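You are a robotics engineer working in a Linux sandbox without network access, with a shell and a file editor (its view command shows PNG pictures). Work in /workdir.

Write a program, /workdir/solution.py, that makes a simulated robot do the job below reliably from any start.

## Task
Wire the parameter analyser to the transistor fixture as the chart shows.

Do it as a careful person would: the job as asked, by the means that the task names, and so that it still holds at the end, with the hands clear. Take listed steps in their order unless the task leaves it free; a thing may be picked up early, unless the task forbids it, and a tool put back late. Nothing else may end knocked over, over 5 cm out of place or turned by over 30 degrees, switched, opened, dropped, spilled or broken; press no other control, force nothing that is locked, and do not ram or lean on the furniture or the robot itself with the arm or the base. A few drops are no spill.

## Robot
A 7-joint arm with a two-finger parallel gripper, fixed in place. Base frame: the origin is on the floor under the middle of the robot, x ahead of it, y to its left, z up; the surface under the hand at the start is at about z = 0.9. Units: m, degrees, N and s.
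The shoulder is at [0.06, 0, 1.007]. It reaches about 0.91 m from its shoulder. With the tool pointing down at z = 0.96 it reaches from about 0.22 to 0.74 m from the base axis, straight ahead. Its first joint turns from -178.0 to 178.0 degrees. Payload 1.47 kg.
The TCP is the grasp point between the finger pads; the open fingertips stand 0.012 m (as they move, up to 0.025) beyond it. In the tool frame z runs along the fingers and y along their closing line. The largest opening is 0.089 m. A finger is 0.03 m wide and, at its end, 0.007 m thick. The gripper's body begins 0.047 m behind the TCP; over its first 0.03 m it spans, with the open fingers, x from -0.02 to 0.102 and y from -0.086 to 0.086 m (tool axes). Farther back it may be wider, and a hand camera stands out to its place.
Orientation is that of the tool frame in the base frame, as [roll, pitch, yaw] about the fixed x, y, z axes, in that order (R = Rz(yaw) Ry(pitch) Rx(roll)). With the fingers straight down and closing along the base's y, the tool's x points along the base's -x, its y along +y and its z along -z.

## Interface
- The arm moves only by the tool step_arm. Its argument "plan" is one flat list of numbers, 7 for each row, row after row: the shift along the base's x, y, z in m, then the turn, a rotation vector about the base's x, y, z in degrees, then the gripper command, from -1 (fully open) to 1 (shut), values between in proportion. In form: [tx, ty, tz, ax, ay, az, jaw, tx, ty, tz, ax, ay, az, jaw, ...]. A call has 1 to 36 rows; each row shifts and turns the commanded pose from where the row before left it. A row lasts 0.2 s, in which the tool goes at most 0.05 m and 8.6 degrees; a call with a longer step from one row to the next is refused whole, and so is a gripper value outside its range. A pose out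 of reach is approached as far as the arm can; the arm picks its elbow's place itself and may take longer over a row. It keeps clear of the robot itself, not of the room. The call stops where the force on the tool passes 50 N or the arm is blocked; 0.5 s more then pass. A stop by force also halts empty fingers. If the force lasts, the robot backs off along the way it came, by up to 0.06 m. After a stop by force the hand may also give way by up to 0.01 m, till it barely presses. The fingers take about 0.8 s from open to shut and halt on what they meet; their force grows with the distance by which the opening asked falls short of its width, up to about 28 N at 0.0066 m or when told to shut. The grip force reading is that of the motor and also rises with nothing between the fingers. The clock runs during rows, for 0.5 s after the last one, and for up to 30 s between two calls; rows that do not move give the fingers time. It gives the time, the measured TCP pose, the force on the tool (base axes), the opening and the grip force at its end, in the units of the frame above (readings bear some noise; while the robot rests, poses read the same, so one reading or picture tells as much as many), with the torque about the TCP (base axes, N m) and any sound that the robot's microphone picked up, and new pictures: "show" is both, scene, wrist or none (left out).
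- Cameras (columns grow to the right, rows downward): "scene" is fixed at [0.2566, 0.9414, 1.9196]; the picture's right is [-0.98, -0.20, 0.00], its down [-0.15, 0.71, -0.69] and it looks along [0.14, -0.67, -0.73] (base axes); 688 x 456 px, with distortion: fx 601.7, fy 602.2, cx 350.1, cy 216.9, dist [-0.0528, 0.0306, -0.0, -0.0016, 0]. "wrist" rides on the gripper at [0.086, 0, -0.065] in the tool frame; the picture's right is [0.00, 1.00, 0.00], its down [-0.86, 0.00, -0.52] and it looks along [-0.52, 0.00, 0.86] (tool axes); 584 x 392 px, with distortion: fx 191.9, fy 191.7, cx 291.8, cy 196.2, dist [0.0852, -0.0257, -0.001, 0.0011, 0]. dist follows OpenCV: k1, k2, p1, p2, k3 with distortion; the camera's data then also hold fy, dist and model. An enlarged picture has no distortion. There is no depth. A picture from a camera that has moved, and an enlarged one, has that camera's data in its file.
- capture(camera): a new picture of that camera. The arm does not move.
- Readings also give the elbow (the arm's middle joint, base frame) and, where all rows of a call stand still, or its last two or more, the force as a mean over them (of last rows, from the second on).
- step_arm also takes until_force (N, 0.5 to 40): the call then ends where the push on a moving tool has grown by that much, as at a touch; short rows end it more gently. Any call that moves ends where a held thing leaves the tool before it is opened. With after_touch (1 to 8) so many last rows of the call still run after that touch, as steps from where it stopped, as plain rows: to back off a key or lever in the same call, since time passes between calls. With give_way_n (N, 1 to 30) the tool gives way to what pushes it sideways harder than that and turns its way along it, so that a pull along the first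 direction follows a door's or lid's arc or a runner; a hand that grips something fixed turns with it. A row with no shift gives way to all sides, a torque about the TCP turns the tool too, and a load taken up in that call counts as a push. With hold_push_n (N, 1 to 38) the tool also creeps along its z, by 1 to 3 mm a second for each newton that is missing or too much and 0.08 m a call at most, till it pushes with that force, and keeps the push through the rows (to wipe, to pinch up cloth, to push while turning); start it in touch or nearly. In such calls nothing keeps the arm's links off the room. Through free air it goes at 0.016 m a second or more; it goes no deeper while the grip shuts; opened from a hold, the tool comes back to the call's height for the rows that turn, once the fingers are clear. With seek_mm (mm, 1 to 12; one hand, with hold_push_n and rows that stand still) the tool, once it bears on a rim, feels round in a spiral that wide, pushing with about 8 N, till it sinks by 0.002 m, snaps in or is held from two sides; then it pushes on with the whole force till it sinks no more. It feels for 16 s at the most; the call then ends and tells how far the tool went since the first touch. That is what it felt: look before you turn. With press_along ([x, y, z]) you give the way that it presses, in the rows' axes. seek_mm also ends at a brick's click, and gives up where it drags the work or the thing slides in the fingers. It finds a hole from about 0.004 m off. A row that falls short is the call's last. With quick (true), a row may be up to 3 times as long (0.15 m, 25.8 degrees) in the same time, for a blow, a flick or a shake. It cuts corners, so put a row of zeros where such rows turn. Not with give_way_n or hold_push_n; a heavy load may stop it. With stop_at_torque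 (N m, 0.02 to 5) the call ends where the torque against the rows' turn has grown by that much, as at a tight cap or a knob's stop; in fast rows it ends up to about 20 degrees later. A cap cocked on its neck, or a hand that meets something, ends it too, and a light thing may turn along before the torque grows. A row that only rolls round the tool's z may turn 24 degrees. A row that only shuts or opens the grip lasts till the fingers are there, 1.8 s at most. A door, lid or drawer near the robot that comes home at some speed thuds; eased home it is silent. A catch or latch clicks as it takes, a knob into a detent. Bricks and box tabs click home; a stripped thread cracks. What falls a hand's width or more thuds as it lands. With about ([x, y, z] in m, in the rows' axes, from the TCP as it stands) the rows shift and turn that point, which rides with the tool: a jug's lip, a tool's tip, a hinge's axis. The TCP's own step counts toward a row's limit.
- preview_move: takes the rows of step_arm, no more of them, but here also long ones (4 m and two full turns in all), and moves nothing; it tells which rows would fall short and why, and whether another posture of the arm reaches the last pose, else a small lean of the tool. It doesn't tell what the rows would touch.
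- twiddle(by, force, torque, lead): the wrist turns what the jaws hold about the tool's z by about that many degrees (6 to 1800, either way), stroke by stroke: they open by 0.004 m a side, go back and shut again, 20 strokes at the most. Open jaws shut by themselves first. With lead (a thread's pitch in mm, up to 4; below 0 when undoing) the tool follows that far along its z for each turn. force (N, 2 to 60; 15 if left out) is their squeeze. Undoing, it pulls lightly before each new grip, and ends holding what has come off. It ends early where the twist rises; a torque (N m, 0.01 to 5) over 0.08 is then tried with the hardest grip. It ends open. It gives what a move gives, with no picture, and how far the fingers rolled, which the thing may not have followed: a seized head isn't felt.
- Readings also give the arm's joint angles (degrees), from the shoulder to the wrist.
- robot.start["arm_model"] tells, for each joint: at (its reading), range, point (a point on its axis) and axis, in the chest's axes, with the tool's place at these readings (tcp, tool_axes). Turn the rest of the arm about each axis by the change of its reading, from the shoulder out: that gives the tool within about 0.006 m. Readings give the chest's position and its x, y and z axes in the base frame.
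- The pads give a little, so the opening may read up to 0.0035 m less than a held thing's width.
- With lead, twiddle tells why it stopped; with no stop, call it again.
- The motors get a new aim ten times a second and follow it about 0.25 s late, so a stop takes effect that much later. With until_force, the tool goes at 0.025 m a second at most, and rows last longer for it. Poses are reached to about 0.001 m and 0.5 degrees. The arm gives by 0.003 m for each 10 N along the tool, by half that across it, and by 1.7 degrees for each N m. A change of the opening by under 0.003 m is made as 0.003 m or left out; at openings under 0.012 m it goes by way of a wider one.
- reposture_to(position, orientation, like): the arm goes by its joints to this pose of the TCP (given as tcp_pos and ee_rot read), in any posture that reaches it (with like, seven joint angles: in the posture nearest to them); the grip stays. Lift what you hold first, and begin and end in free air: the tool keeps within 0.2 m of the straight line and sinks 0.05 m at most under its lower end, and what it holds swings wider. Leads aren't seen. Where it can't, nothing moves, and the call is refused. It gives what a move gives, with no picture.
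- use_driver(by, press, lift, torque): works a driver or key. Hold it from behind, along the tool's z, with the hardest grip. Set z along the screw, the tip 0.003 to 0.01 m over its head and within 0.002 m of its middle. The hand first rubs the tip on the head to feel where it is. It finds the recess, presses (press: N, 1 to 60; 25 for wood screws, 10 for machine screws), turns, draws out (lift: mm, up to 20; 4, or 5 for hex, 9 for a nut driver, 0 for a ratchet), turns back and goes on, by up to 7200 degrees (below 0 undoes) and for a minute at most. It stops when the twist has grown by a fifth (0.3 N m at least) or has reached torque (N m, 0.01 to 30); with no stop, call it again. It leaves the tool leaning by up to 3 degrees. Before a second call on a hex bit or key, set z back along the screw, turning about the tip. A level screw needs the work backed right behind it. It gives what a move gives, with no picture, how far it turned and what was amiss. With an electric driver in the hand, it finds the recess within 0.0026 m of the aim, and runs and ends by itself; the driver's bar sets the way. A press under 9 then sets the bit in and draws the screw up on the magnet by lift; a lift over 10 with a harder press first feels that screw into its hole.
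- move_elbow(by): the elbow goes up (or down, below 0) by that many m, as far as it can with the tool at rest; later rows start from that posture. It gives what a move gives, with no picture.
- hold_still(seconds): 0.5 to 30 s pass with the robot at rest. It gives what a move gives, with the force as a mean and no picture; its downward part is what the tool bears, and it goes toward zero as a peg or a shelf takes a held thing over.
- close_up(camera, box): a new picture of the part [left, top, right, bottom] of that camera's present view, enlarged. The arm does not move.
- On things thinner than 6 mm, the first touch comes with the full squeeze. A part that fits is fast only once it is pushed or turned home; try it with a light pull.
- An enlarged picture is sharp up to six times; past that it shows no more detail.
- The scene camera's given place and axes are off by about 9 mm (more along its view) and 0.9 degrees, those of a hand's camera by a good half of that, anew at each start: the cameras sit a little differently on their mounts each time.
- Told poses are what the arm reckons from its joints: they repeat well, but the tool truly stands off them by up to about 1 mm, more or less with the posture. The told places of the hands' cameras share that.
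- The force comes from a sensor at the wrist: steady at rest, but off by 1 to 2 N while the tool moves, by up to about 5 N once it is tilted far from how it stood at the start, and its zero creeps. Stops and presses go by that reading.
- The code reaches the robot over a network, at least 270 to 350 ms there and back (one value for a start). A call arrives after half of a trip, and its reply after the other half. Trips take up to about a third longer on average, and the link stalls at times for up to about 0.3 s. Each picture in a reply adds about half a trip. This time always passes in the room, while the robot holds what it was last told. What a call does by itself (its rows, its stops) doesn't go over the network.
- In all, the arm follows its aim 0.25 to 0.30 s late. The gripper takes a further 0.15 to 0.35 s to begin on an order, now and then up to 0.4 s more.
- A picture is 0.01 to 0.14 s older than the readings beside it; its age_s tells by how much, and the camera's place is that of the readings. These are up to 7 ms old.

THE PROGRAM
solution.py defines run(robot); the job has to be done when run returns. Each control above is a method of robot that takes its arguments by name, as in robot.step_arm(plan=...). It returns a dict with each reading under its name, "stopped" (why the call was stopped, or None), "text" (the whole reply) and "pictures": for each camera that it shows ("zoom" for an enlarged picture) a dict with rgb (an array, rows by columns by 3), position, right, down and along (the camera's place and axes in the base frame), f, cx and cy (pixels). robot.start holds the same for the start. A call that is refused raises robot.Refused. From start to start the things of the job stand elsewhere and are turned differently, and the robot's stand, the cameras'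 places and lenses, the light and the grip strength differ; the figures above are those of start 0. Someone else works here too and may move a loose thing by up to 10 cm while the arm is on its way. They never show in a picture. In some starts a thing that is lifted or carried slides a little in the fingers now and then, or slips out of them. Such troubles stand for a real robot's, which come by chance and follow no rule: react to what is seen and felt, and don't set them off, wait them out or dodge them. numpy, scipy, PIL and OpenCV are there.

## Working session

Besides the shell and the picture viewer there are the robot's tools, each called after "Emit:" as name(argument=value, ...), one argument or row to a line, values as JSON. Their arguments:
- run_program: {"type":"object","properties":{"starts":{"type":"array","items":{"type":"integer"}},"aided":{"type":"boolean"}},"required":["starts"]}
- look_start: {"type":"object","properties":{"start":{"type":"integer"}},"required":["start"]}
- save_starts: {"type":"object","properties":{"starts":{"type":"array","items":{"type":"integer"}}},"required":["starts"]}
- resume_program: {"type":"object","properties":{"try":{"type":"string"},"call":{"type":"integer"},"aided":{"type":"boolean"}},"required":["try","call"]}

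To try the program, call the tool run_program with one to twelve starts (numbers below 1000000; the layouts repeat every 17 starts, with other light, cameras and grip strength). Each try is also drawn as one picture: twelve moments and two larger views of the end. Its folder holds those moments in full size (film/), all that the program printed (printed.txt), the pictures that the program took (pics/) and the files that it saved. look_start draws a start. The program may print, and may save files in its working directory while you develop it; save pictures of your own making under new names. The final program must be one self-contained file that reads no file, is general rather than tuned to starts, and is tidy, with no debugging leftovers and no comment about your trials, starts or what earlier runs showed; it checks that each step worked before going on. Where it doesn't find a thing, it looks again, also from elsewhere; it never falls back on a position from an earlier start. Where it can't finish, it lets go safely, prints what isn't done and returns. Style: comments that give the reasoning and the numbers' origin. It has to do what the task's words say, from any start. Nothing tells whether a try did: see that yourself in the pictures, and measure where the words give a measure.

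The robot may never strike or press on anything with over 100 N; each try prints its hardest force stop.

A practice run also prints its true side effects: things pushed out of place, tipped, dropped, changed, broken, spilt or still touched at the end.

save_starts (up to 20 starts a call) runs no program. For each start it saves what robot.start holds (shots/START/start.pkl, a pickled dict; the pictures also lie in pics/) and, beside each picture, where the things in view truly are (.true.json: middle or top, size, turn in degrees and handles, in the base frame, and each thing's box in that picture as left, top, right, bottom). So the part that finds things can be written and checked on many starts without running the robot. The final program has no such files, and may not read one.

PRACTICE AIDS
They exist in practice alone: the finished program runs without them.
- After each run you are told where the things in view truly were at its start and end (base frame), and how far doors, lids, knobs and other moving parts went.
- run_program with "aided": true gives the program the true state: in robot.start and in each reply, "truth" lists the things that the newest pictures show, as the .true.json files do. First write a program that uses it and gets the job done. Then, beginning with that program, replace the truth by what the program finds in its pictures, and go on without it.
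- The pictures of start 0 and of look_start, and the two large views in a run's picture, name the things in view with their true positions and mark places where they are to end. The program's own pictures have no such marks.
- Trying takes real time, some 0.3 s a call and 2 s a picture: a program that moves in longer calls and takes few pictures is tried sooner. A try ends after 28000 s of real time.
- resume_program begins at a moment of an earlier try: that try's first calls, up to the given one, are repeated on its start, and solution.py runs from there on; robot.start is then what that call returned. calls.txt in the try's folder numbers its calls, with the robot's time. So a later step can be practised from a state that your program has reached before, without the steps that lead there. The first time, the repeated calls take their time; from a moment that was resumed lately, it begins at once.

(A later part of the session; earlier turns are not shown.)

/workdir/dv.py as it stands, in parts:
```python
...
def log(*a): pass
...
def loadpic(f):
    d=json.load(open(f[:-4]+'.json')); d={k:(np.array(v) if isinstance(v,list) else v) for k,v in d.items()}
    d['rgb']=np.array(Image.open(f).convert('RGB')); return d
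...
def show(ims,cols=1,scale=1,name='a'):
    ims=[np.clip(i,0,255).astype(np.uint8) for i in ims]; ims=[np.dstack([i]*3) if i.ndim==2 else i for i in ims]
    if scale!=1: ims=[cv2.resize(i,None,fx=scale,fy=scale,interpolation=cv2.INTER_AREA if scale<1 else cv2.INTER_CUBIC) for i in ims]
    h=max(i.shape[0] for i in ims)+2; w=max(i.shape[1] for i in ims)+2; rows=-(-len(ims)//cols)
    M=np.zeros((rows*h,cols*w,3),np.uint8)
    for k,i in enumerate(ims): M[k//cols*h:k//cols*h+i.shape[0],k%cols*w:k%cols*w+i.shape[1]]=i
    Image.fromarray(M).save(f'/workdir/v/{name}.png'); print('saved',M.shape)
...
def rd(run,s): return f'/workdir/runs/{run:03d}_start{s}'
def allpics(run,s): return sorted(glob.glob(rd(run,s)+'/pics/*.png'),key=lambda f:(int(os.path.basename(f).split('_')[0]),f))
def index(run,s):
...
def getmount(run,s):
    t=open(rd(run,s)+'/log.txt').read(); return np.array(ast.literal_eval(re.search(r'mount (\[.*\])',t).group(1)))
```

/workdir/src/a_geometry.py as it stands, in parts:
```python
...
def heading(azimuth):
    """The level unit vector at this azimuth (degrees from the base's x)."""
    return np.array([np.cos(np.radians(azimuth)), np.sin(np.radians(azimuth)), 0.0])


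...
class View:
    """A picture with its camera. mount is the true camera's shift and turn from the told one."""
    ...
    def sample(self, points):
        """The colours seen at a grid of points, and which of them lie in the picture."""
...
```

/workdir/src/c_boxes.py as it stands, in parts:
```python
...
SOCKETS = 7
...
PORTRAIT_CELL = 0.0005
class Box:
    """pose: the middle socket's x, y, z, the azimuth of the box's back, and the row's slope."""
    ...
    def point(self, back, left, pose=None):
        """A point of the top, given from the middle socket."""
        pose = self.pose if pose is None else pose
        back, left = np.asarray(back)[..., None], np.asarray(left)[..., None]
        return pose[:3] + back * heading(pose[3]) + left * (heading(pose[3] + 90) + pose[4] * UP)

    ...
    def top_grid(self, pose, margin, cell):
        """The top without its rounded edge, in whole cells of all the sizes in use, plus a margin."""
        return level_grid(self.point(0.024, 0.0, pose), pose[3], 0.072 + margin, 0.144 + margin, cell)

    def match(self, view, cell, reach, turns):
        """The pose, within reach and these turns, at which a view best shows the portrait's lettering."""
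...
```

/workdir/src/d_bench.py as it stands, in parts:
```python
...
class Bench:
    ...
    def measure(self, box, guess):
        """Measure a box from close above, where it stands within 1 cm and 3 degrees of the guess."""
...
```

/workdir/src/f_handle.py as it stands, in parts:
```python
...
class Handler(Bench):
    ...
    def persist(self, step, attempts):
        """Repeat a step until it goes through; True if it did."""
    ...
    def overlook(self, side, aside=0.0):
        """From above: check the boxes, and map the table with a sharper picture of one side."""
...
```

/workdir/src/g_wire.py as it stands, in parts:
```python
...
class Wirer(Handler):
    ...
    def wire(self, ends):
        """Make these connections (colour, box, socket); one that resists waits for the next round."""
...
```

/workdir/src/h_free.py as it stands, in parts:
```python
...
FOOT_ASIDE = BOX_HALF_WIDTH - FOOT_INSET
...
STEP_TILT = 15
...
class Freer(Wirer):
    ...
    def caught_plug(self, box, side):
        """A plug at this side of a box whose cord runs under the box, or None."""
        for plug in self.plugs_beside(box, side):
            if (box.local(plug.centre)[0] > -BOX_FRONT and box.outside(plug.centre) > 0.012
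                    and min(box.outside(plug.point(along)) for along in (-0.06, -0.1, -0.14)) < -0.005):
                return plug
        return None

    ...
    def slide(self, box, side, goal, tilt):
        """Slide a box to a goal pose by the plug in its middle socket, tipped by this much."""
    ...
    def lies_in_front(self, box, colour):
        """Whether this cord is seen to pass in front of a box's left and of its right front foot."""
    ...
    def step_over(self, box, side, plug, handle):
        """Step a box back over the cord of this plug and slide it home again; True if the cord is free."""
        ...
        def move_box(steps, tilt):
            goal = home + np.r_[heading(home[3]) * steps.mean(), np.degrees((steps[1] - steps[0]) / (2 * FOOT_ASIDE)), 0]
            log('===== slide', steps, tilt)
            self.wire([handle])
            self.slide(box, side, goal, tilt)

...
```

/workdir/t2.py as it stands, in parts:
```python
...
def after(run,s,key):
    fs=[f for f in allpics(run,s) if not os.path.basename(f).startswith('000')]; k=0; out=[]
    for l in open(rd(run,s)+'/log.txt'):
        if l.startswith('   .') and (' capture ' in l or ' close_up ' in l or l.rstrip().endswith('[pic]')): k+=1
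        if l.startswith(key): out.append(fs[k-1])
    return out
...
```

```bash
cd /workdir && cat src/h_free.py src/dev.py e_main.py e_free.py dv.py lg.py
```

```text
# ---------------------------------------------------------------- a cord that is caught under a box

# The boxes stand on four low feet, this far in from the corners. A cord that runs behind a front
# foot can't be drawn out, since its plug is thicker than the gap under the box. So the box is
# tipped on its rear feet and slid back until its front feet have stepped over the cord.
FOOT_INSET = 0.02
FOOT_ASIDE = BOX_HALF_WIDTH - FOOT_INSET
WHEELBASE = BOX_BACK - FOOT_INSET
# Tipped by this many degrees, a box rests on its rear edge too. Then it slides without jerks.
STEP_TILT = 15
# The handle is a plug in the middle socket, held high on its body at this place between the pads.
HANDLE_HEIGHT, HANDLE_PAD = 0.023, np.array([0.0, 0.0, 0.012])
# Lift alone would take about what a seated plug holds, 14 N. So the pads face nearly fore and aft,
# and add a tipping moment by turning ahead of the box by the plug's play in its socket (degrees).
HANDLE_SWING, HANDLE_LEAN, HANDLE_PLAY = 60, 30, 6
# A box of 34 N slides under 20 N; much more means that it has met something.
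MOST_DRAG = 30


class Freer(Wirer):
    """Frees a lead that is caught under a box. side is +1 for the left and -1 for the right."""

    def plugs_beside(self, box, side):
        """The plugs on the table at this side of a box, best first."""
        self.go_over()
        patch = self.look_down(box.point(-0.03, side * (BOX_HALF_WIDTH + 0.05)), self.azimuth, 0.11)
        plugs = [plug for colour in COLOURS for plug in find_plugs(patch, colour, 0.001, 0.55)] if patch else []
        log('beside', [(p.colour, box.local(p.centre)[:2], round(p.azimuth, 1), round(p.score, 2)) for p in plugs])
        return sorted(plugs, key=lambda plug: -plug.score)

    def caught_plug(self, box, side):
        """A plug at this side of a box whose cord runs under the box, or None."""
        for plug in self.plugs_beside(box, side):
            if (box.local(plug.centre)[0] > -BOX_FRONT and box.outside(plug.centre) > 0.012
                    and min(box.outside(plug.point(along)) for along in (-0.06, -0.1, -0.14)) < -0.005):
                return plug
        return None

    def track(self, box, shift):
        """Measure a box from the hand that holds it, after that has moved by this much."""
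        view = self.arm.look()
        box.pose[:3] += shift
        guess = box.pose.copy()
        # The plug swivels in its socket, so the hand doesn't know how the box has turned.
        for swing in (0, 6, -6, 12, -12):
            box.pose = guess + [0, 0, 0, swing, 0]
            sightings = [seen for seen in sightings_in(view, self.boxes, 0.008) if self.boxes[seen[1]] is box]
            if len(sightings) > 1:
                adjust(sightings, self.boxes, self.arm.mount, False)
                return
        box.pose = guess
        log('unseen')

    def slide(self, box, side, goal, tilt):
        """Slide a box to a goal pose by the plug in its middle socket, tipped by this much."""
        arm, level = self.arm, box.centre[2]
        back, left = heading(box.azimuth), heading(box.azimuth + 90)
        square = lean(box.azimuth + side * HANDLE_SWING, HANDLE_LEAN)
        across_pads = side * heading(box.azimuth + side * HANDLE_SWING)
        handle = box.centre + UP * HANDLE_HEIGHT

        def arc(angle, height):
            """How tipping moves a point at this height over the sockets."""
            lever = UP * (box.height + height) - back * WHEELBASE
            return turn(left, angle) @ lever - lever

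        def hand(point, angle=0.0, lead=0.0):
            """The tool's pose on a handle that would be at this point if the box stood flat."""
            axes = turn(left, angle) @ turn(across_pads, lead) @ square
            return point + arc(angle, HANDLE_HEIGHT) - axes @ HANDLE_PAD, axes

        def held():
            return arm.tcp + arm.tool_axes @ HANDLE_PAD

        def tipped():
            return np.degrees(max(box.centre[2] - level, 0.0) / WHEELBASE) * (tilt > 0)

        approach = [hand(handle - square[:, 2] * 0.06 + UP * 0.07), hand(handle - square[:, 2] * 0.06)]
        if not self.stage(*approach, hand(handle), hand(goal[:3] + UP * HANDLE_HEIGHT, tilt)):
            raise Trouble(f"the {box.name} is out of reach")
        arm.opening = 0.032
        if not (arm.move(*approach) and arm.move(hand(handle), step=0.005, until_force=6)):
            raise Trouble(f"the way to the {box.name} is blocked")
        zero, arm.heard = arm.force, ""
        arm.grip(0.0)
        last, aim = held(), handle.copy()
        log('handle', arm.width, (arm.force - zero).round(1))
        try:
            if not ANY_HOLD[0] < arm.width < ANY_HOLD[1]:
                raise Trouble(f"the plug in the {box.name} was not gripped")
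            if tilt:
                # The arm gives a few millimetres under the load.
                aim += back * 0.003 + UP * 0.002
                arm.move(hand(aim, 0, HANDLE_PLAY), hand(aim, tilt / 2, HANDLE_PLAY), hand(aim, tilt, HANDLE_PLAY / 2), step=0.0015)
            for _ in range(30):
                self.track(box, held() - last)
                last, load = held(), zero - arm.force
                missing = (goal[:3] - box.centre + arc(tipped(), 0.0)) * [1, 1, 0]
                log('go', 'miss', (missing[:2] * 1000).round(1), 'tipped', round(tipped(), 1), 'hand', round((last - handle)[2] * 1000, 1), 'yaw', round(box.azimuth - goal[3], 1),
                    'load', load.round(1), 'w', arm.width, arm.heard)
                if "pop" in arm.heard or np.linalg.norm(load) > MOST_DRAG:
                    raise Trouble("the plug came out" if "pop" in arm.heard else f"the {box.name} is stuck")
                if tipped() < 0.35 * tilt:
                    raise Trouble(f"the {box.name} did not tip")
                if missing @ back * np.sign((goal[:3] - handle) @ back) < 0.003:
                    return
                if tilt:
                    # On its rear feet the box steers like a trailer that is pushed by its drawbar.
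                    steer = -1.5 * WHEELBASE * np.radians(goal[3] - box.azimuth) / max(missing @ back, 0.015)
                    aim += min(missing @ back, 0.006) * (heading(box.azimuth) + heading(box.azimuth + 90) * np.clip(steer, -0.6, 0.6))
                else:
                    aim += missing * min(0.012 / np.linalg.norm(missing), 1)
                arm.move(hand(aim, tilt, HANDLE_PLAY / 2 * (tilt > 0)), step=0.003)
            raise Trouble(f"the {box.name} did not get there")
        finally:
            # However far the box has come, set it down there and take the strain out of the arm.
            angle = tipped()
            box.pose[:3] -= arc(angle, 0.0)
            aim = held() - arc(angle, HANDLE_HEIGHT)
            arm.move(hand(aim, angle / 2), hand(aim), step=0.002)
            for _ in range(3):
                log('ease', (arm.force - zero).round(1), arm.heard)
                if np.linalg.norm(arm.force - zero) > 4:
                    arm.shift((arm.force - zero) * YIELD)
            arm.grip(0.032)
            arm.move((arm.place - square[:, 2] * 0.06, square), (arm.place - square[:, 2] * 0.06 + UP * 0.08, square))
            self.overlook(side)

    def lies_in_front(self, box, colour):
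        """Whether this cord is seen to pass in front of a box's left and of its right front foot."""
        self.go_over()
        self.face(self.on_table(box.point(-BOX_FRONT, 0.0)), self.azimuth, 25, 0.3)
        grid = level_grid(self.on_table(box.point(-BOX_FRONT - 0.05, 0.0)) + UP * 0.002, box.azimuth, 0.05, BOX_HALF_WIDTH + 0.02, 0.0008)
        patch = Patch([self.arm.look_at(grid[::len(grid) - 1, ::grid.shape[1] - 1])], grid, lambda view, points: box.outside(points) < 0.001)
        found = (patch.paint(colour) > 0.4).any(axis=0)
        across = box.local(grid[0])[:, 1]
        shares = np.array([found[np.abs(across - side * FOOT_ASIDE) < 0.02].mean() for side in (1, -1)])
        log('in front', shares)
        return shares > 0.7

    def step_over(self, box, side, plug, handle):
        """Step a box back over the cord of this plug and slide it home again; True if the cord is free."""
        home = box.pose.copy()
        # A lead lies nearly straight. Each foot goes so far that its line shows in front of the box.
        near, far = box.local(np.array([plug.centre, plug.point(-0.3)]))
        line = near[0] + (np.array([FOOT_ASIDE, -FOOT_ASIDE]) - near[1]) * (far[0] - near[0]) / (far[1] - near[1])
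        steps = np.clip(line + BOX_FRONT + 0.008, 0.02, 0.09)

        def move_box(steps, tilt):
            goal = home + np.r_[heading(home[3]) * steps.mean(), np.degrees((steps[1] - steps[0]) / (2 * FOOT_ASIDE)), 0]
            log('===== slide', steps, tilt)
            self.wire([handle])
            self.slide(box, side, goal, tilt)

        def step():
            move_box(steps, STEP_TILT)
            hidden = ~self.lies_in_front(box, plug.colour)
            steps[hidden] += 0.012
            if hidden.any():
                raise Trouble(f"the {plug.colour} cord is still under the {box.name}")

        freed = self.persist(step, 4)
        # On the way home the feet push the cord ahead of them; going a little too far leaves it in the open.
        for back in (-0.015, 0.01):
            self.persist(lambda: move_box(np.full(2, back), 0), 3)
        return freed

    def free_leads(self, ends):
        """Look at the outer sides of the boxes for a lead that runs under one, and free it."""
        for box, side in zip(self.boxes, (1, -1)):
            plug = self.caught_plug(box, side)
            if plug:
                self.step_over(box, side, plug, next(end for end in ends if end[1:] == (box, SOCKETS // 2)))




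# ---- dev only
_LOG = open('log.txt', 'w')
def log(*a):
    print(*a, file=_LOG, flush=True)
_CALLS = [0]
class _Proxy:
    def __init__(s, robot): s.r = robot; s.start = robot.start; s.Refused = robot.Refused
    def __getattr__(s, name):
        f = getattr(s.r, name)
        def call(**kw):
            _CALLS[0] += 1
            try: r = f(**kw)
            except s.r.Refused as e:
                log('   .', _CALLS[0], name, 'REFUSED', e); raise
            if 'tcp_pos' in r and name not in ('capture', 'close_up'):
                extra=[l for l in r['text'].split('\n') if l.split(':')[0] not in ('t','tcp_pos','ee_rot','wrist_force','moment','gripper_width','grip_force','joint angles','elbow','chest position','chest axes','mean force') and 'joints allow' not in l and not l.startswith('stopped') and 'picture' not in l]
                log('   .', _CALLS[0], name[:4], r['t'], r['tcp_pos'], 'F', r['wrist_force'], 'w', r['gripper_width'], 'q', [int(v) for v in r['joint angles']], (r['stopped'] or '')[:60], *extra, '[pic]' if r.get('pictures') else '')
            else: log('   .', _CALLS[0], name, kw.get('camera'))
            return r
        return call
np.set_printoptions(precision=4, suppress=True, linewidth=200)
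def scene_zoom(w, point, half=150):
    v = View(w.arm.robot.start['pictures']['scene']); u = v.project(point); H, W = v.rgb.shape[:2]; hv = half * H / W
    x = np.clip(u[0], half, W - half); y = np.clip(u[1], hv, H - hv)
    w.arm.robot.close_up(camera='scene', box=[int(x - half), int(y - hv), int(x + half), int(y + hv)])
import traceback
CHART=list(zip(('red','orange','blue','green','yellow','black','white'),(3,1,4,2,6,7,5)))
def run(robot):
    try:
        w=Freer(Arm(_Proxy(robot))); w.survey()
        old=w.boxes[1].pose.copy()
        ends=sorted([(c,w.boxes[1],f-1) for c,f in CHART],key=lambda e:e[2])+[(c,w.boxes[0],k) for k,(c,f) in enumerate(CHART)][::-1]
        w.free_leads(ends)
        log('moved',w.boxes[1].pose-old)
        w.wire(ends)
        w.overlook(1)
        for b in w.boxes:
            w.go_over(); w.face(b.point(0,0),w.azimuth,35,0.33); w.arm.look_at(b.corners())
            w.face(b.point(0,0),w.azimuth,0,0.28); w.arm.look_at(b.corners())
        w.go_over()
        log('RESULT',[len(b.plugged) for b in w.boxes]); print('RESULT',[len(b.plugged) for b in w.boxes])
    except Exception: log(traceback.format_exc()); print('EXC')
import traceback
CHART=list(zip(('red','orange','blue','green','yellow','black','white'),(3,1,4,2,6,7,5)))
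def run(robot):
    w=Freer(Arm(_Proxy(robot))); w.survey()
    old=w.boxes[1].pose.copy()
    ends=sorted([(c,w.boxes[1],f-1) for c,f in CHART],key=lambda e:e[2])+[(c,w.boxes[0],k) for k,(c,f) in enumerate(CHART)][::-1]
    try:
        w.free_leads(ends)
        log('moved',w.boxes[1].pose-old)
        w.overlook(-1)
    except Exception: log(traceback.format_exc())
import json, glob, os, sys, pickle, numpy as np, cv2
from PIL import Image
src=''.join(open(f).read() for f in sorted(glob.glob('/workdir/src/[a-z]_*.py')))
def log(*a): pass
exec(compile(src,'sol','exec'))
np.set_printoptions(precision=4, suppress=True, linewidth=200)
def rundir(run): return glob.glob(f'/workdir/runs/{int(run):03d}_*')[0]
def loadpic(f):
    d=json.load(open(f[:-4]+'.json')); d={k:(np.array(v) if isinstance(v,list) else v) for k,v in d.items()}
    d['rgb']=np.array(Image.open(f).convert('RGB')); return d
def pics(run,pat='*'): return sorted(glob.glob(rundir(run)+f'/pics/{pat}.png'),key=lambda f:int(os.path.basename(f).split('_')[0]))
def pic(run,n): return loadpic([f for f in pics(run,f'{n:03d}_*') if 'scene' not in f or n>0][0])
def show(ims,cols=1,scale=1,name='a'):
    ims=[np.clip(i,0,255).astype(np.uint8) for i in ims]; ims=[np.dstack([i]*3) if i.ndim==2 else i for i in ims]
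    if scale!=1: ims=[cv2.resize(i,None,fx=scale,fy=scale,interpolation=cv2.INTER_AREA if scale<1 else cv2.INTER_CUBIC) for i in ims]
    h=max(i.shape[0] for i in ims)+2; w=max(i.shape[1] for i in ims)+2; rows=-(-len(ims)//cols)
    M=np.zeros((rows*h,cols*w,3),np.uint8)
    for k,i in enumerate(ims): M[k//cols*h:k//cols*h+i.shape[0],k%cols*w:k%cols*w+i.shape[1]]=i
    Image.fromarray(M).save(f'/workdir/v/{name}.png'); print('saved',M.shape)
import re,ast
def survey012(s):
    d=glob.glob(f'/workdir/runs/012_start{s}')[0]; t=open(d+'/printed.txt').read()
    mount=np.array(ast.literal_eval(re.search(r'mount (\[.*\])',t).group(1))); b=ast.literal_eval(re.search(r'boxes (\[\[.*\]\])',t).group(1))
    boxes=[Box('analyser',.07,b[0]),Box('fixture',.055,b[1])]
    fs=sorted(glob.glob(d+'/pics/*.png'))
    return mount,boxes,[View(loadpic(f),mount) for f in fs[2:]]
def truth(s):
    out={}
    for cam in ('scene','wrist'):
        for t in json.load(open(f'/workdir/shots/{s}/pics/000_{cam}.true.json'))['things']:
            if 'plug' in t['name']: out[(t['name'].split()[0],tuple(t['centre']))]=(t['name'].split()[0],np.array(t['centre']),t['yaw']+90)
    return list(out.values())
def rd(run,s): return f'/workdir/runs/{run:03d}_start{s}'
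def allpics(run,s): return sorted(glob.glob(rd(run,s)+'/pics/*.png'),key=lambda f:(int(os.path.basename(f).split('_')[0]),f))
def index(run,s):
    "per-plug sections of log.txt: (title, lines, picture files)"
    fs=[f for f in allpics(run,s) if not os.path.basename(f).startswith('000')]
    calls=[l.split() for l in open(rd(run,s)+'/calls.txt')]; T={int(c[0]):float(c[1]) for c in calls if c and c[0].isdigit()}
    secs=[['survey',[],[]]]; k=0
    for l in open(rd(run,s)+'/log.txt'):
        if l.startswith('====='): secs.append([l.strip()[6:],[],[]])
        secs[-1][1].append(l.rstrip().replace('np.float64','').replace('array',''))
        if l.startswith('   .') and (' capture ' in l or ' close_up ' in l or l.rstrip().endswith('[pic]')) and k<len(fs): secs[-1][2].append(fs[k]); k+=1
    return secs
def getmount(run,s):
    t=open(rd(run,s)+'/log.txt').read(); return np.array(ast.literal_eval(re.search(r'mount (\[.*\])',t).group(1)))
import sys,re
run,s=int(sys.argv[1]),sys.argv[2]
a=int(sys.argv[3]) if len(sys.argv)>3 else 0; b=int(sys.argv[4]) if len(sys.argv)>4 else 10**9
skip=sys.argv[5].split(',') if len(sys.argv)>5 else []
n=0; last=None; rep=[]
for l in open(f'/workdir/runs/{run:03d}_start{s}/log.txt'):
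    l=l.rstrip().replace('np.float64','').replace('array','')
    if l.startswith('   .'):
        n=int(l.split()[1])
        if 'calls' in skip and a<=n<=b: print(l[:170])
        continue
    if a<=n<=b and l.split()[0] not in skip and l.split()[0] not in ('strain','mount'):
        print(n,re.sub(r'(\d\.\d{3})\d+',r'\1',re.sub(r' +',' ',l))[:260])
```

```bash
cd /workdir && python3 lg.py 31 14 0 100000 rough,close,others,take,landed,width,tip,hover,push,ease | cut -c1-200 | head -90
```

```text
17 boxes [[0.675, 0.180, 0.970, -0.135, -0.001], [0.665, -0.141, 0.956, -0.712, 0.000]] table 0.900 az -0.004
21 beside [('yellow', ([-0.078, 0.134 ]), (98.5), 0.91)]
25 beside [('yellow', ([ 0.043, -0.197]), (-78.5), 0.88)]
25 ===== slide [0.03 0.085] 15
25 ===== blue fixture 3
57 handle 0.013 [-1.5 -0.2 0.2]
59 go miss [57.2 -0.7] tipped 13.3 hand 18.6 yaw -12.2 load [16.7 -2.1 -0.4] w 0.013
61 go miss [41. 8.3] tipped 8.2 hand 19.0 yaw -5.3 load [5.9 2.1 5.2] w 0.013
63 go miss [40.9 8.2] tipped 10.5 hand 15.8 yaw -5.5 load [13.7 3. 3.5] w 0.014
65 go miss [40.7 7.7] tipped 13.3 hand 19.4 yaw -5.6 load [19.5 0. -1. ] w 0.013
67 go miss [23.2 14.3] tipped 8.7 hand 12.8 yaw 1.2 load [7.7 7.1 9.2] w 0.014
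69 go miss [23.5 13.4] tipped 11.2 hand 16.3 yaw 1.0 load [13.2 7.7 3.5] w 0.013
71 go miss [23.3 12.9] tipped 13.3 hand 19.2 yaw 1.0 load [17.2 8.1 -0.5] w 0.013
73 go miss [22.7 12.2] tipped 14.9 hand 21.3 yaw 1.0 load [21.4 8.9 -3.8] w 0.013
75 go miss [11.8 7.3] tipped 13.6 hand 19.6 yaw 1.1 load [17.7 6.6 -0.2] w 0.013
77 go miss [11.6 7.2] tipped 14.4 hand 20.7 yaw 1.1 load [20.8 9.2 -3.7] w 0.013
79 go miss [11.6 7.2] tipped 14.4 hand 20.8 yaw 1.1 load [20.8 9.1 -3.8] w 0.012
81 go miss [11.9 7. ] tipped 14.8 hand 21.0 yaw 1.1 load [21.6 9.7 -4.6] w 0.012
83 go miss [11.8 7. ] tipped 14.7 hand 21.1 yaw 1.1 load [22.3 10.7 -6.1] w 0.012
85 go miss [11.8 6.9] tipped 14.9 hand 21.3 yaw 1.1 load [23.9 12.4 -8.6] w 0.012
87 go miss [11.7 6.9] tipped 14.9 hand 21.3 yaw 1.1 load [24.6 13.1 -9.7] w 0.012
89 go miss [11.9 6.8] tipped 15.3 hand 21.5 yaw 1.1 load [ 25.3 15.4 -11.1] w 0.012
99 measured fixture [ 0.730 -0.137 0.955 6.903 -0.000] 0.804
102 TROUBLE the fixture is stuck
103 ===== slide [0.03 0.085] 15
107 handle 0.013 [-1. -1.7 0.6]
109 go miss [-8.7 -4.9] tipped 14.2 hand 18.0 yaw -4.7 load [18.6 0.1 -0.2] w 0.013
111 go miss [-8.6 -4.8] tipped 10.4 hand 13.3 yaw -4.6 load [6. 6.9 7.1] w 0.014
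113 unseen
113 go miss [-4.7 -8.8] tipped 4.9 hand 5.9 yaw -4.6 load [ 0.7 8.4 14.9] w 0.016
122 measured fixture [ 0.729 -0.133 0.955 6.060 -0.001] 0.941
125 TROUBLE the fixture did not tip
126 ===== slide [0.03 0.085] 15
130 handle 0.013 [ 0.2 -0.2 0. ]
132 go miss [-7.8 -9.1] tipped 13.5 hand 17.7 yaw -5.5 load [16.3 -0.5 1. ] w 0.013
134 go miss [-7.7 -8.8] tipped 10.2 hand 13.6 yaw -5.3 load [4.9 5.3 8. ] w 0.014
136 unseen
136 go miss [ -3.5 -11.5] tipped 5.0 hand 6.5 yaw -5.3 load [-0.3 8.8 16. ] w 0.016
144 measured fixture [ 0.729 -0.131 0.955 5.540 -0.001] 0.930
147 TROUBLE the fixture did not tip
148 ===== slide [0.03 0.085] 15
152 handle 0.013 [-2.6 -0.8 0.6]
154 go miss [ -6.9 -11.5] tipped 13.3 hand 18.5 yaw -6.1 load [16.3 0.6 0.4] w 0.013
156 go miss [ -6.6 -11.4] tipped 11.4 hand 15.7 yaw -6.0 load [7.2 6.6 5.4] w 0.014
158 go miss [ -6.5 -12.8] tipped 4.9 hand 8.9 yaw -5.7 load [ 2.3 10.3 13.1] w 0.016
166 TROUBLE the fixture did not tip
167 ===== slide [-0.015 -0.015] 0
171 handle 0.013 [-0.3 -0.2 0.2]
172 go miss [-80.4 -11.9] tipped 0.0 hand 1.4 yaw 6.5 load [ 0.3 0.2 -0.2] w 0.013
174 go miss [-76.4 -12.3] tipped 0.0 hand 1.6 yaw 5.8 load [-16.6 1.2 0. ] w 0.013
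176 go miss [-65. -12.4] tipped 0.0 hand 1.5 yaw 4.6 load [-16.9 0.3 0.3] w 0.013
178 go miss [-52.8 -11.3] tipped 0.0 hand 1.9 yaw 3.8 load [-15.3 -1.6 -0.1] w 0.013
180 go miss [-41.9 -9.6] tipped 0.0 hand 1.8 yaw 2.9 load [-16.8 -2.5 0.2] w 0.013
182 go miss [-30.1 -7.9] tipped 0.0 hand 1.7 yaw 1.8 load [-15.3 -3.7 -0.1] w 0.013
184 go miss [-19.4 -6.2] tipped 0.0 hand 2.1 yaw 0.5 load [-15.9 -4.2 0.2] w 0.013
186 go miss [-7.8 -4. ] tipped 0.0 hand 2.2 yaw 0.4 load [-16. -5.1 0.5] w 0.013
188 go miss [-0.3 -2. ] tipped 0.0 hand 2.1 yaw -0.7 load [-16.3 -8.1 0.3] w 0.013
195 ===== slide [0.01 0.01] 0
199 handle 0.013 [-2.9 -0.6 0.7]
200 go miss [24.3 -2.5] tipped 0.0 hand 1.0 yaw -0.8 load [ 2.9 0.6 -0.7] w 0.013
202 go miss [20.2 -1.8] tipped 0.0 hand 1.0 yaw -0.5 load [18.7 -2.7 -4.2] w 0.012
204 go miss [ 9.4 -1. ] tipped 0.0 hand 0.6 yaw -0.3 load [22.7 -3.2 -5.7] w 0.013
206 go miss [-2.2 0.6] tipped 0.0 hand 0.4 yaw 0.3 load [17.7 -1.9 -3.3] w 0.013
213 moved [ 0.012 -0.000 -0.002 0.340 -0.015]
```

```bash
cd /workdir && grep -h measured runs/021_*/log.txt runs/031_*/log.txt | sed 's/np.float64//' | cut -c1-120; cat t2.py
```

```text
measured analyser [ 0.6232  0.1304  0.9707  0.4988 -0.0023] 0.9180082082748413
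measured fixture [ 0.6246 -0.2094  0.9554 -0.0039  0.0001] 0.4586326479911804
measured fixture [ 0.6245 -0.2092  0.9554  0.004   0.0001] 0.4640270173549652
measured fixture [ 0.6246 -0.2092  0.9554  0.0047  0.0001] 0.4329485297203064
measured fixture [ 0.6244 -0.2095  0.9554 -0.0704  0.0001] 0.44843417406082153
measured fixture [ 0.6244 -0.2093  0.9554 -0.1086  0.0001] 0.45277509093284607
measured fixture [ 0.6247 -0.2093  0.9554 -0.0369  0.0001] 0.4531257450580597
measured fixture [ 0.6244 -0.2093  0.9554 -0.0676  0.0001] 0.36922523379325867
measured fixture [ 0.6246 -0.2094  0.9554 -0.0232  0.0001] 0.37553900480270386
measured fixture [ 0.6248 -0.2094  0.9554  0.0096  0.0001] 0.3808121383190155
measured fixture [ 0.6248 -0.209   0.9554  0.0403  0.0001] 0.3587764501571655
measured fixture [ 0.6246 -0.209   0.9554  0.002   0.0001] 0.3837970793247223
measured fixture [ 0.6674 -0.1009  0.9568 -2.6522  0.001 ] 0.49785247445106506
measured fixture [ 0.6672 -0.1006  0.9569 -2.6134  0.0009] 0.4950776994228363
measured fixture [ 0.6677 -0.1008  0.9569 -2.9434  0.0009] 0.470992773771286
measured fixture [ 0.6676 -0.1008  0.9569 -2.9442  0.0009] 0.4586210250854492
measured fixture [ 0.6679 -0.1009  0.9569 -2.9477  0.0009] 0.4329244792461395
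measured fixture [ 0.6682 -0.1006  0.9569 -2.9767  0.0009] 0.35731232166290283
measured fixture [ 0.6692 -0.2057  0.956  -0.8136  0.0004] 0.39801493287086487
measured fixture [ 0.6695 -0.2053  0.956  -0.5835  0.0004] 0.3371061086654663
measured fixture [ 0.5864  0.3475  0.9562 44.4726  0.0007] 0.4729430377483368
measured fixture [ 0.5865  0.3474  0.9562 44.4563  0.0007] 0.47634679079055786
measured fixture [ 0.5861  0.3475  0.9562 44.4379  0.0007] 0.403462290763855
measured fixture [ 0.5862  0.3477  0.9562 44.4229  0.0007] 0.4212237596511841
measured fixture [ 0.5861  0.3478  0.9562 44.4196  0.0007] 0.4126867651939392
measured fixture [ 0.5862  0.3479  0.9562 44.4329  0.0007] 0.41199252009391785
measured fixture [ 0.5861  0.3476  0.9562 44.453   0.0007] 0.30286210775375366
measured fixture [ 0.6095 -0.2084  0.9561  0.5897 -0.0032] 0.8389017581939697
measured fixture [ 0.6322 -0.211   0.9558  1.2732 -0.0006] 0.9484508633613586
measured fixture [ 0.6803 -0.2093  0.9556  8.416  -0.0021] 0.7955713868141174
measured fixture [ 0.6251 -0.1976  0.9558  6.4544 -0.0061] 0.9007153511047363
measured fixture [ 0.6963 -0.1521  0.9559  6.9357  0.0006] 0.7964043021202087
measured fixture [ 0.6746 -0.1414  0.9559  3.9286 -0.0077] 0.8365867137908936
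measured fixture [ 0.7309 -0.1378  0.9558  6.9032 -0.0006] 0.8046312928199768
measured fixture [ 0.7297 -0.1339  0.9556  6.0601 -0.0012] 0.9418367743492126
measured fixture [ 0.7292 -0.1312  0.9557  5.5406 -0.0012] 0.9308227896690369
from dv import *
def after(run,s,key):
    fs=[f for f in allpics(run,s) if not os.path.basename(f).startswith('000')]; k=0; out=[]
    for l in open(rd(run,s)+'/log.txt'):
        if l.startswith('   .') and (' capture ' in l or ' close_up ' in l or l.rstrip().endswith('[pic]')): k+=1
        if l.startswith(key): out.append(fs[k-1])
    return out
if __name__=='__main__':
    fs=after(27,0,'in front')+after(27,11,'in front')+after(28,0,'in front')[:1]+after(28,11,'in front')[:1]+after(28,10,'in front')[:1]+after(28,14,'in front')[-1:]
    print(fs); show([np.array(Image.open(f).convert('RGB')) for f in fs],2,1.3)
```

```bash
cd /workdir && cat > t3.py <<'EOF'
from t2 import *
def portraits(run,s):
    t=open(rd(run,s)+'/log.txt').read(); mount=getmount(run,s)
    b=ast.literal_eval(re.search(r'boxes (\[\[.*\]\])',t).group(1))
    boxes=[Box('analyser',.07,b[0]),Box('fixture',.055,b[1])]
    fs=[f for f in allpics(run,s) if 'zoom' in f]
    for box,f in zip(boxes,(fs[0],fs[3])):
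        box.portrait=View(loadpic(f),mount).sample(box.top_grid(box.pose,0.0,PORTRAIT_CELL))[0]
    return mount,boxes
if __name__=='__main__':
    ims=[]
    for s in (1,2,3,6):
        mount,boxes=portraits(21,s)
        f=after(21,s,'measured fixture')[-1]; v=View(loadpic(f),mount); b=boxes[1]
        ims+=[b.portrait,v.sample(b.top_grid(b.pose,0.0,PORTRAIT_CELL))[0]]
    show(ims,2,1)
EOF
python3 t3.py
```

```text
saved (1164, 1158, 3)
```

View /workdir/v/a.png

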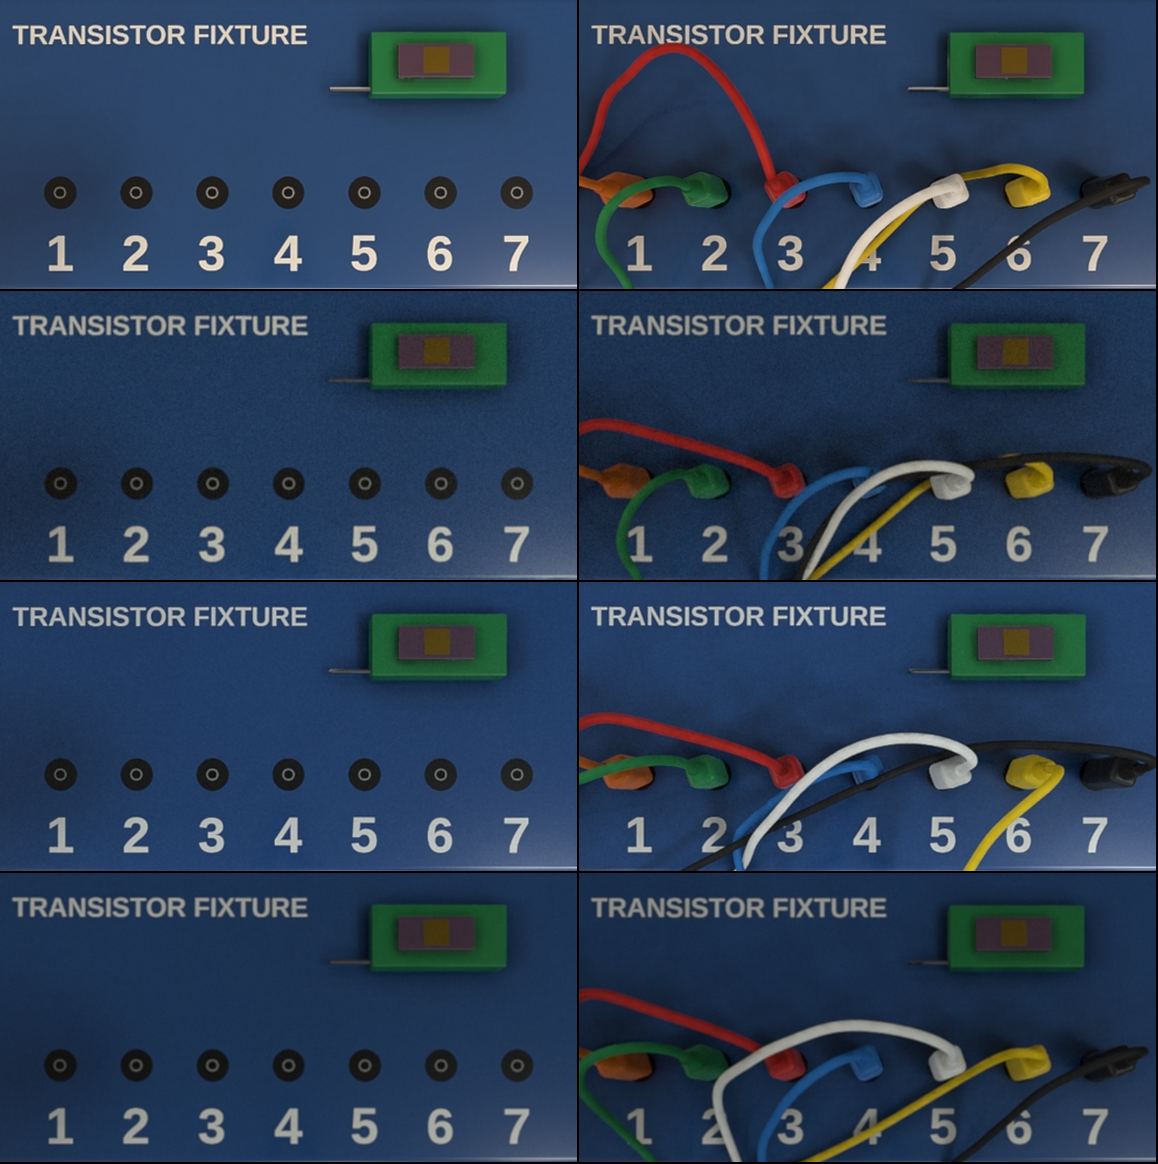

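```bash
cd /workdir && cat > t4.py <<'EOF'
from t3 import *
ims=[]
for s in (1,2,3,6):
    mount,boxes=portraits(21,s)
    f=after(21,s,'measured fixture')[-1]; v=View(loadpic(f),mount); b=boxes[1]
    print(b.match(v,0.001,0.01,np.arange(-3,3.1,0.5)))
    cell=0.001
    def lettering(colours):
        grey = b.grey(colours)
        return cv2.GaussianBlur(grey, (0, 0), 0.7) - cv2.GaussianBlur(grey, (0, 0), 0.008 / cell)
    size = b.top_grid(b.pose, 0.0, cell).shape[1::-1]
    t=lettering(cv2.resize(b.portrait, size, interpolation=cv2.INTER_AREA))
    mask = ndimage.maximum_filter(np.abs(t) > 0.4 * np.abs(t).max(), int(0.006 / cell) + 1)
    im=lettering(v.sample(b.top_grid(b.pose,0.01,cell))[0])[10:-10,10:-10]
    ims+=[128+t*mask,128+im*mask]
show(ims,2,2)
EOF
python3 t4.py
```

```text
(array([ 0.6246, -0.209 ,  0.9554, -0.0687,  0.0001]), 0.8664279580116272)
(array([ 0.6682, -0.1007,  0.9567, -2.9465,  0.0011]), 0.9524474740028381)
(array([ 0.6694, -0.2053,  0.956 , -0.7486,  0.0004]), 0.9303606748580933)
(array([ 0.5863,  0.3477,  0.9562, 44.5317,  0.0007]), 0.8838222026824951)
saved (1168, 1160, 3)
```

View /workdir/v/a.png

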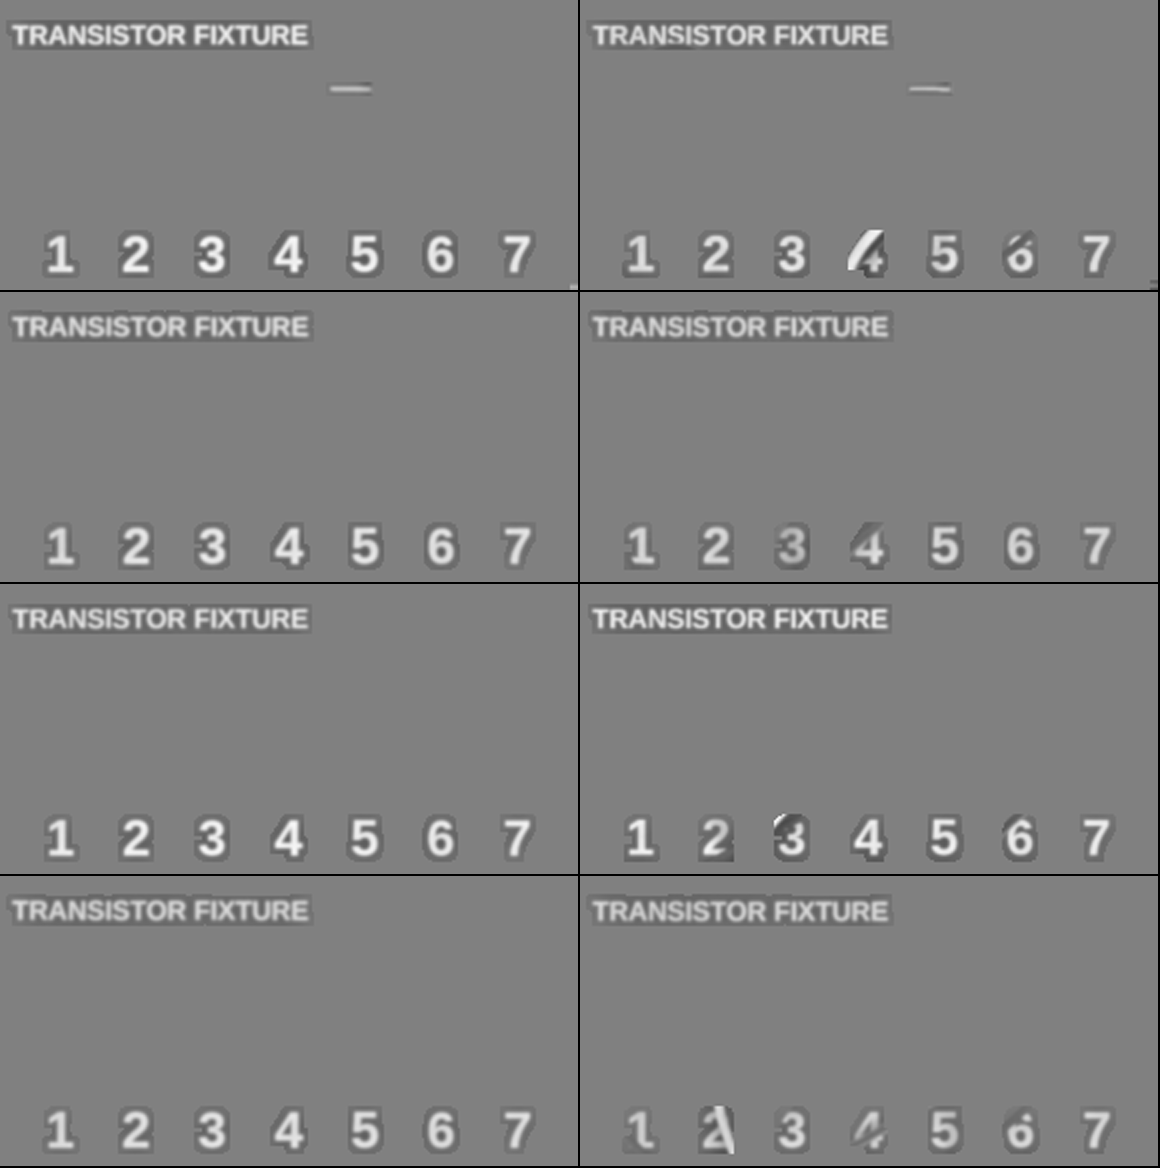

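```bash
cd /workdir && cat > t5.py <<'EOF'
from t2 import *
fs=after(31,14,'measured fixture')[:1]+after(31,14,'TROUBLE')[:1]+after(31,14,'moved')+allpics(31,14)[-1:]
print(fs)
show([np.array(Image.open(f).convert('RGB')) for f in fs],2,1.3)
EOF
python3 t5.py; ls runs/031_start14 runs/031_start14/film
```

```text
['/workdir/runs/031_start14/pics/123_zoom.png', '/workdir/runs/031_start14/pics/126_zoom.png', '/workdir/runs/031_start14/pics/251_zoom.png', '/workdir/runs/031_start14/pics/255_zoom.png']
saved (1020, 1522, 3)
runs/031_start14:
calls.txt
film
film.png
log.txt
pics
printed.txt
solution.py

runs/031_start14/film:
00_0s.png
01_27s.png
02_48s.png
03_76s.png
04_94s.png
05_120s.png
06_142s.png
07_179s.png
08_215s.png
09_269s.png
10_318s.png
11_380s.png
```

View /workdir/v/a.png

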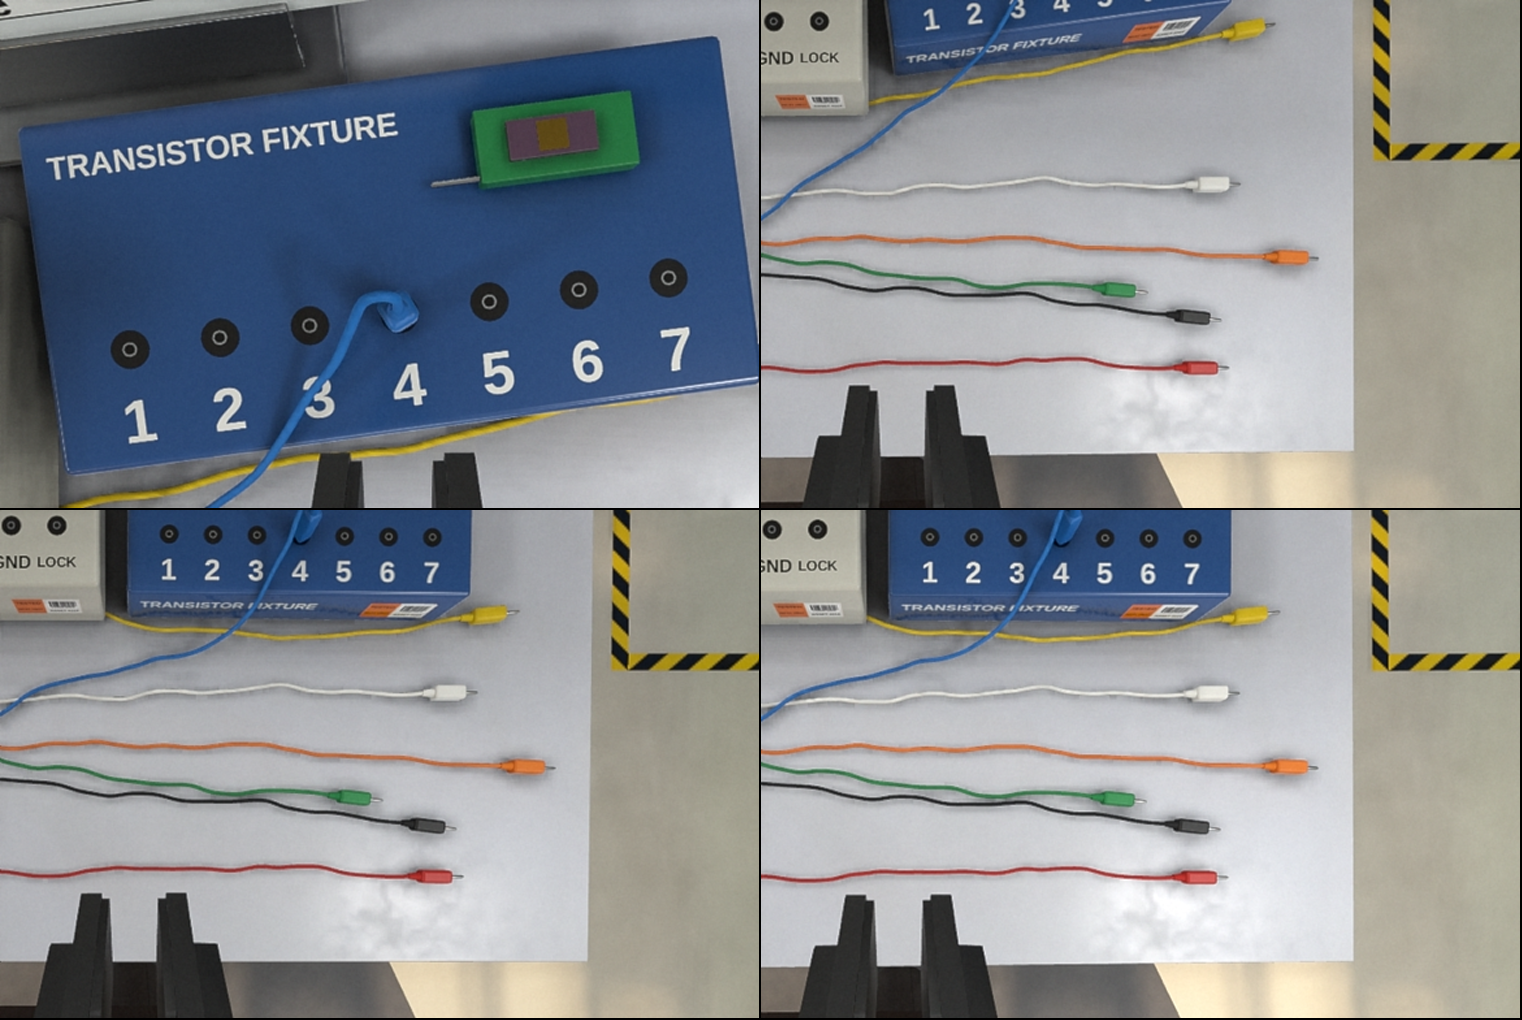

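```bash
cd /workdir && python3 - <<'EOF'
import re
p='src/h_free.py'; s=open(p).read()
old=s[s.index("        def move_box(steps, tilt):"):]
new='''        def move_box(steps, tilt):
            goal = home + np.r_[heading(home[3]) * steps.mean(), np.degrees((steps[1] - steps[0]) / (2 * FOOT_ASIDE)), 0]
            log('===== slide', steps, tilt)
            self.wire([handle])
            if handle[2] in box.plugged:
                self.slide(box, side, goal, tilt)

        feet = np.array([FOOT_ASIDE, -FOOT_ASIDE])
        for _ in range(4):
            # A box that stops short may have gone far enough, so the cord decides.
            self.persist(lambda: move_box(steps, STEP_TILT), 1)
            clear = self.lies_in_front(box, plug.colour)
            if clear.all():
                break
            steps = (box.point(0.0, feet) - box.point(0.0, feet, home)) @ heading(home[3]) + np.where(clear, 0.006, 0.018)
        # On the way home the feet push the cord ahead of them; going a little too far leaves it in the open.
        for back in (-0.015, 0.015):
            self.persist(lambda: move_box(np.full(2, back), 0), 3)
        return clear.all()

    def free_leads(self, ends):
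        """Free any lead that runs under a box from its outer side; gives the colours that stay caught."""
        caught = []
        for box, side in zip(self.boxes, (1, -1)):
            plug = self.caught_plug(box, side)
            if plug and not self.step_over(box, side, plug, next(end for end in ends if end[1:] == (box, SOCKETS // 2))):
                caught.append(plug.colour)
        return caught


'''
s=s.replace(old,new)
s=s.replace("""            self.overlook(side)
""","""            self.overlook(side)
            self.measure(box, box.pose)
""")
open(p,'w').write(s)
EOF
cat e_survey.py; cat > t6.py <<'EOF'
from dv import *
ims=[]
for s in (0,2,6,9):
    fs=allpics(12,s); print([os.path.basename(f) for f in fs[-4:]])
    ims+=[np.array(Image.open(f).convert('RGB')) for f in fs[-2:]]
show(ims,2,1)
EOF
python3 t6.py
```

```text
def run(robot):
    arm=Arm(robot); b=Bench(arm); b.survey()
    print('mount',arm.mount.tolist()); print('boxes',[x.pose.tolist() for x in b.boxes], 'table',b.table,'az',b.azimuth)
    e=np.array([(View(p,arm.mount).project(b.boxes[n].socket(i))-px)/p['f']*1000 for p,n,i,px in b.sightings]); print('n',len(e),'err mrad',np.abs(e).mean(0),np.abs(e).max(0))
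    mid=(b.boxes[0].centre+b.boxes[1].centre)/2
    arm.move(camera_pose(mid-b.ahead*0.18+UP*0.26,b.azimuth,55)); arm.look()
    robot.close_up(camera='wrist',box=[146,10,438,260])
    b.go_over(); arm.look()
    robot.close_up(camera='wrist',box=[60,50,300,300])
    robot.close_up(camera='wrist',box=[284,50,524,300])
['022_zoom.png', '025_wrist.png', '026_zoom.png', '027_zoom.png']
['023_zoom.png', '026_wrist.png', '027_zoom.png', '028_zoom.png']
['025_zoom.png', '028_wrist.png', '029_zoom.png', '030_zoom.png']
['022_zoom.png', '025_wrist.png', '026_zoom.png', '027_zoom.png']
saved (1572, 1172, 3)
```

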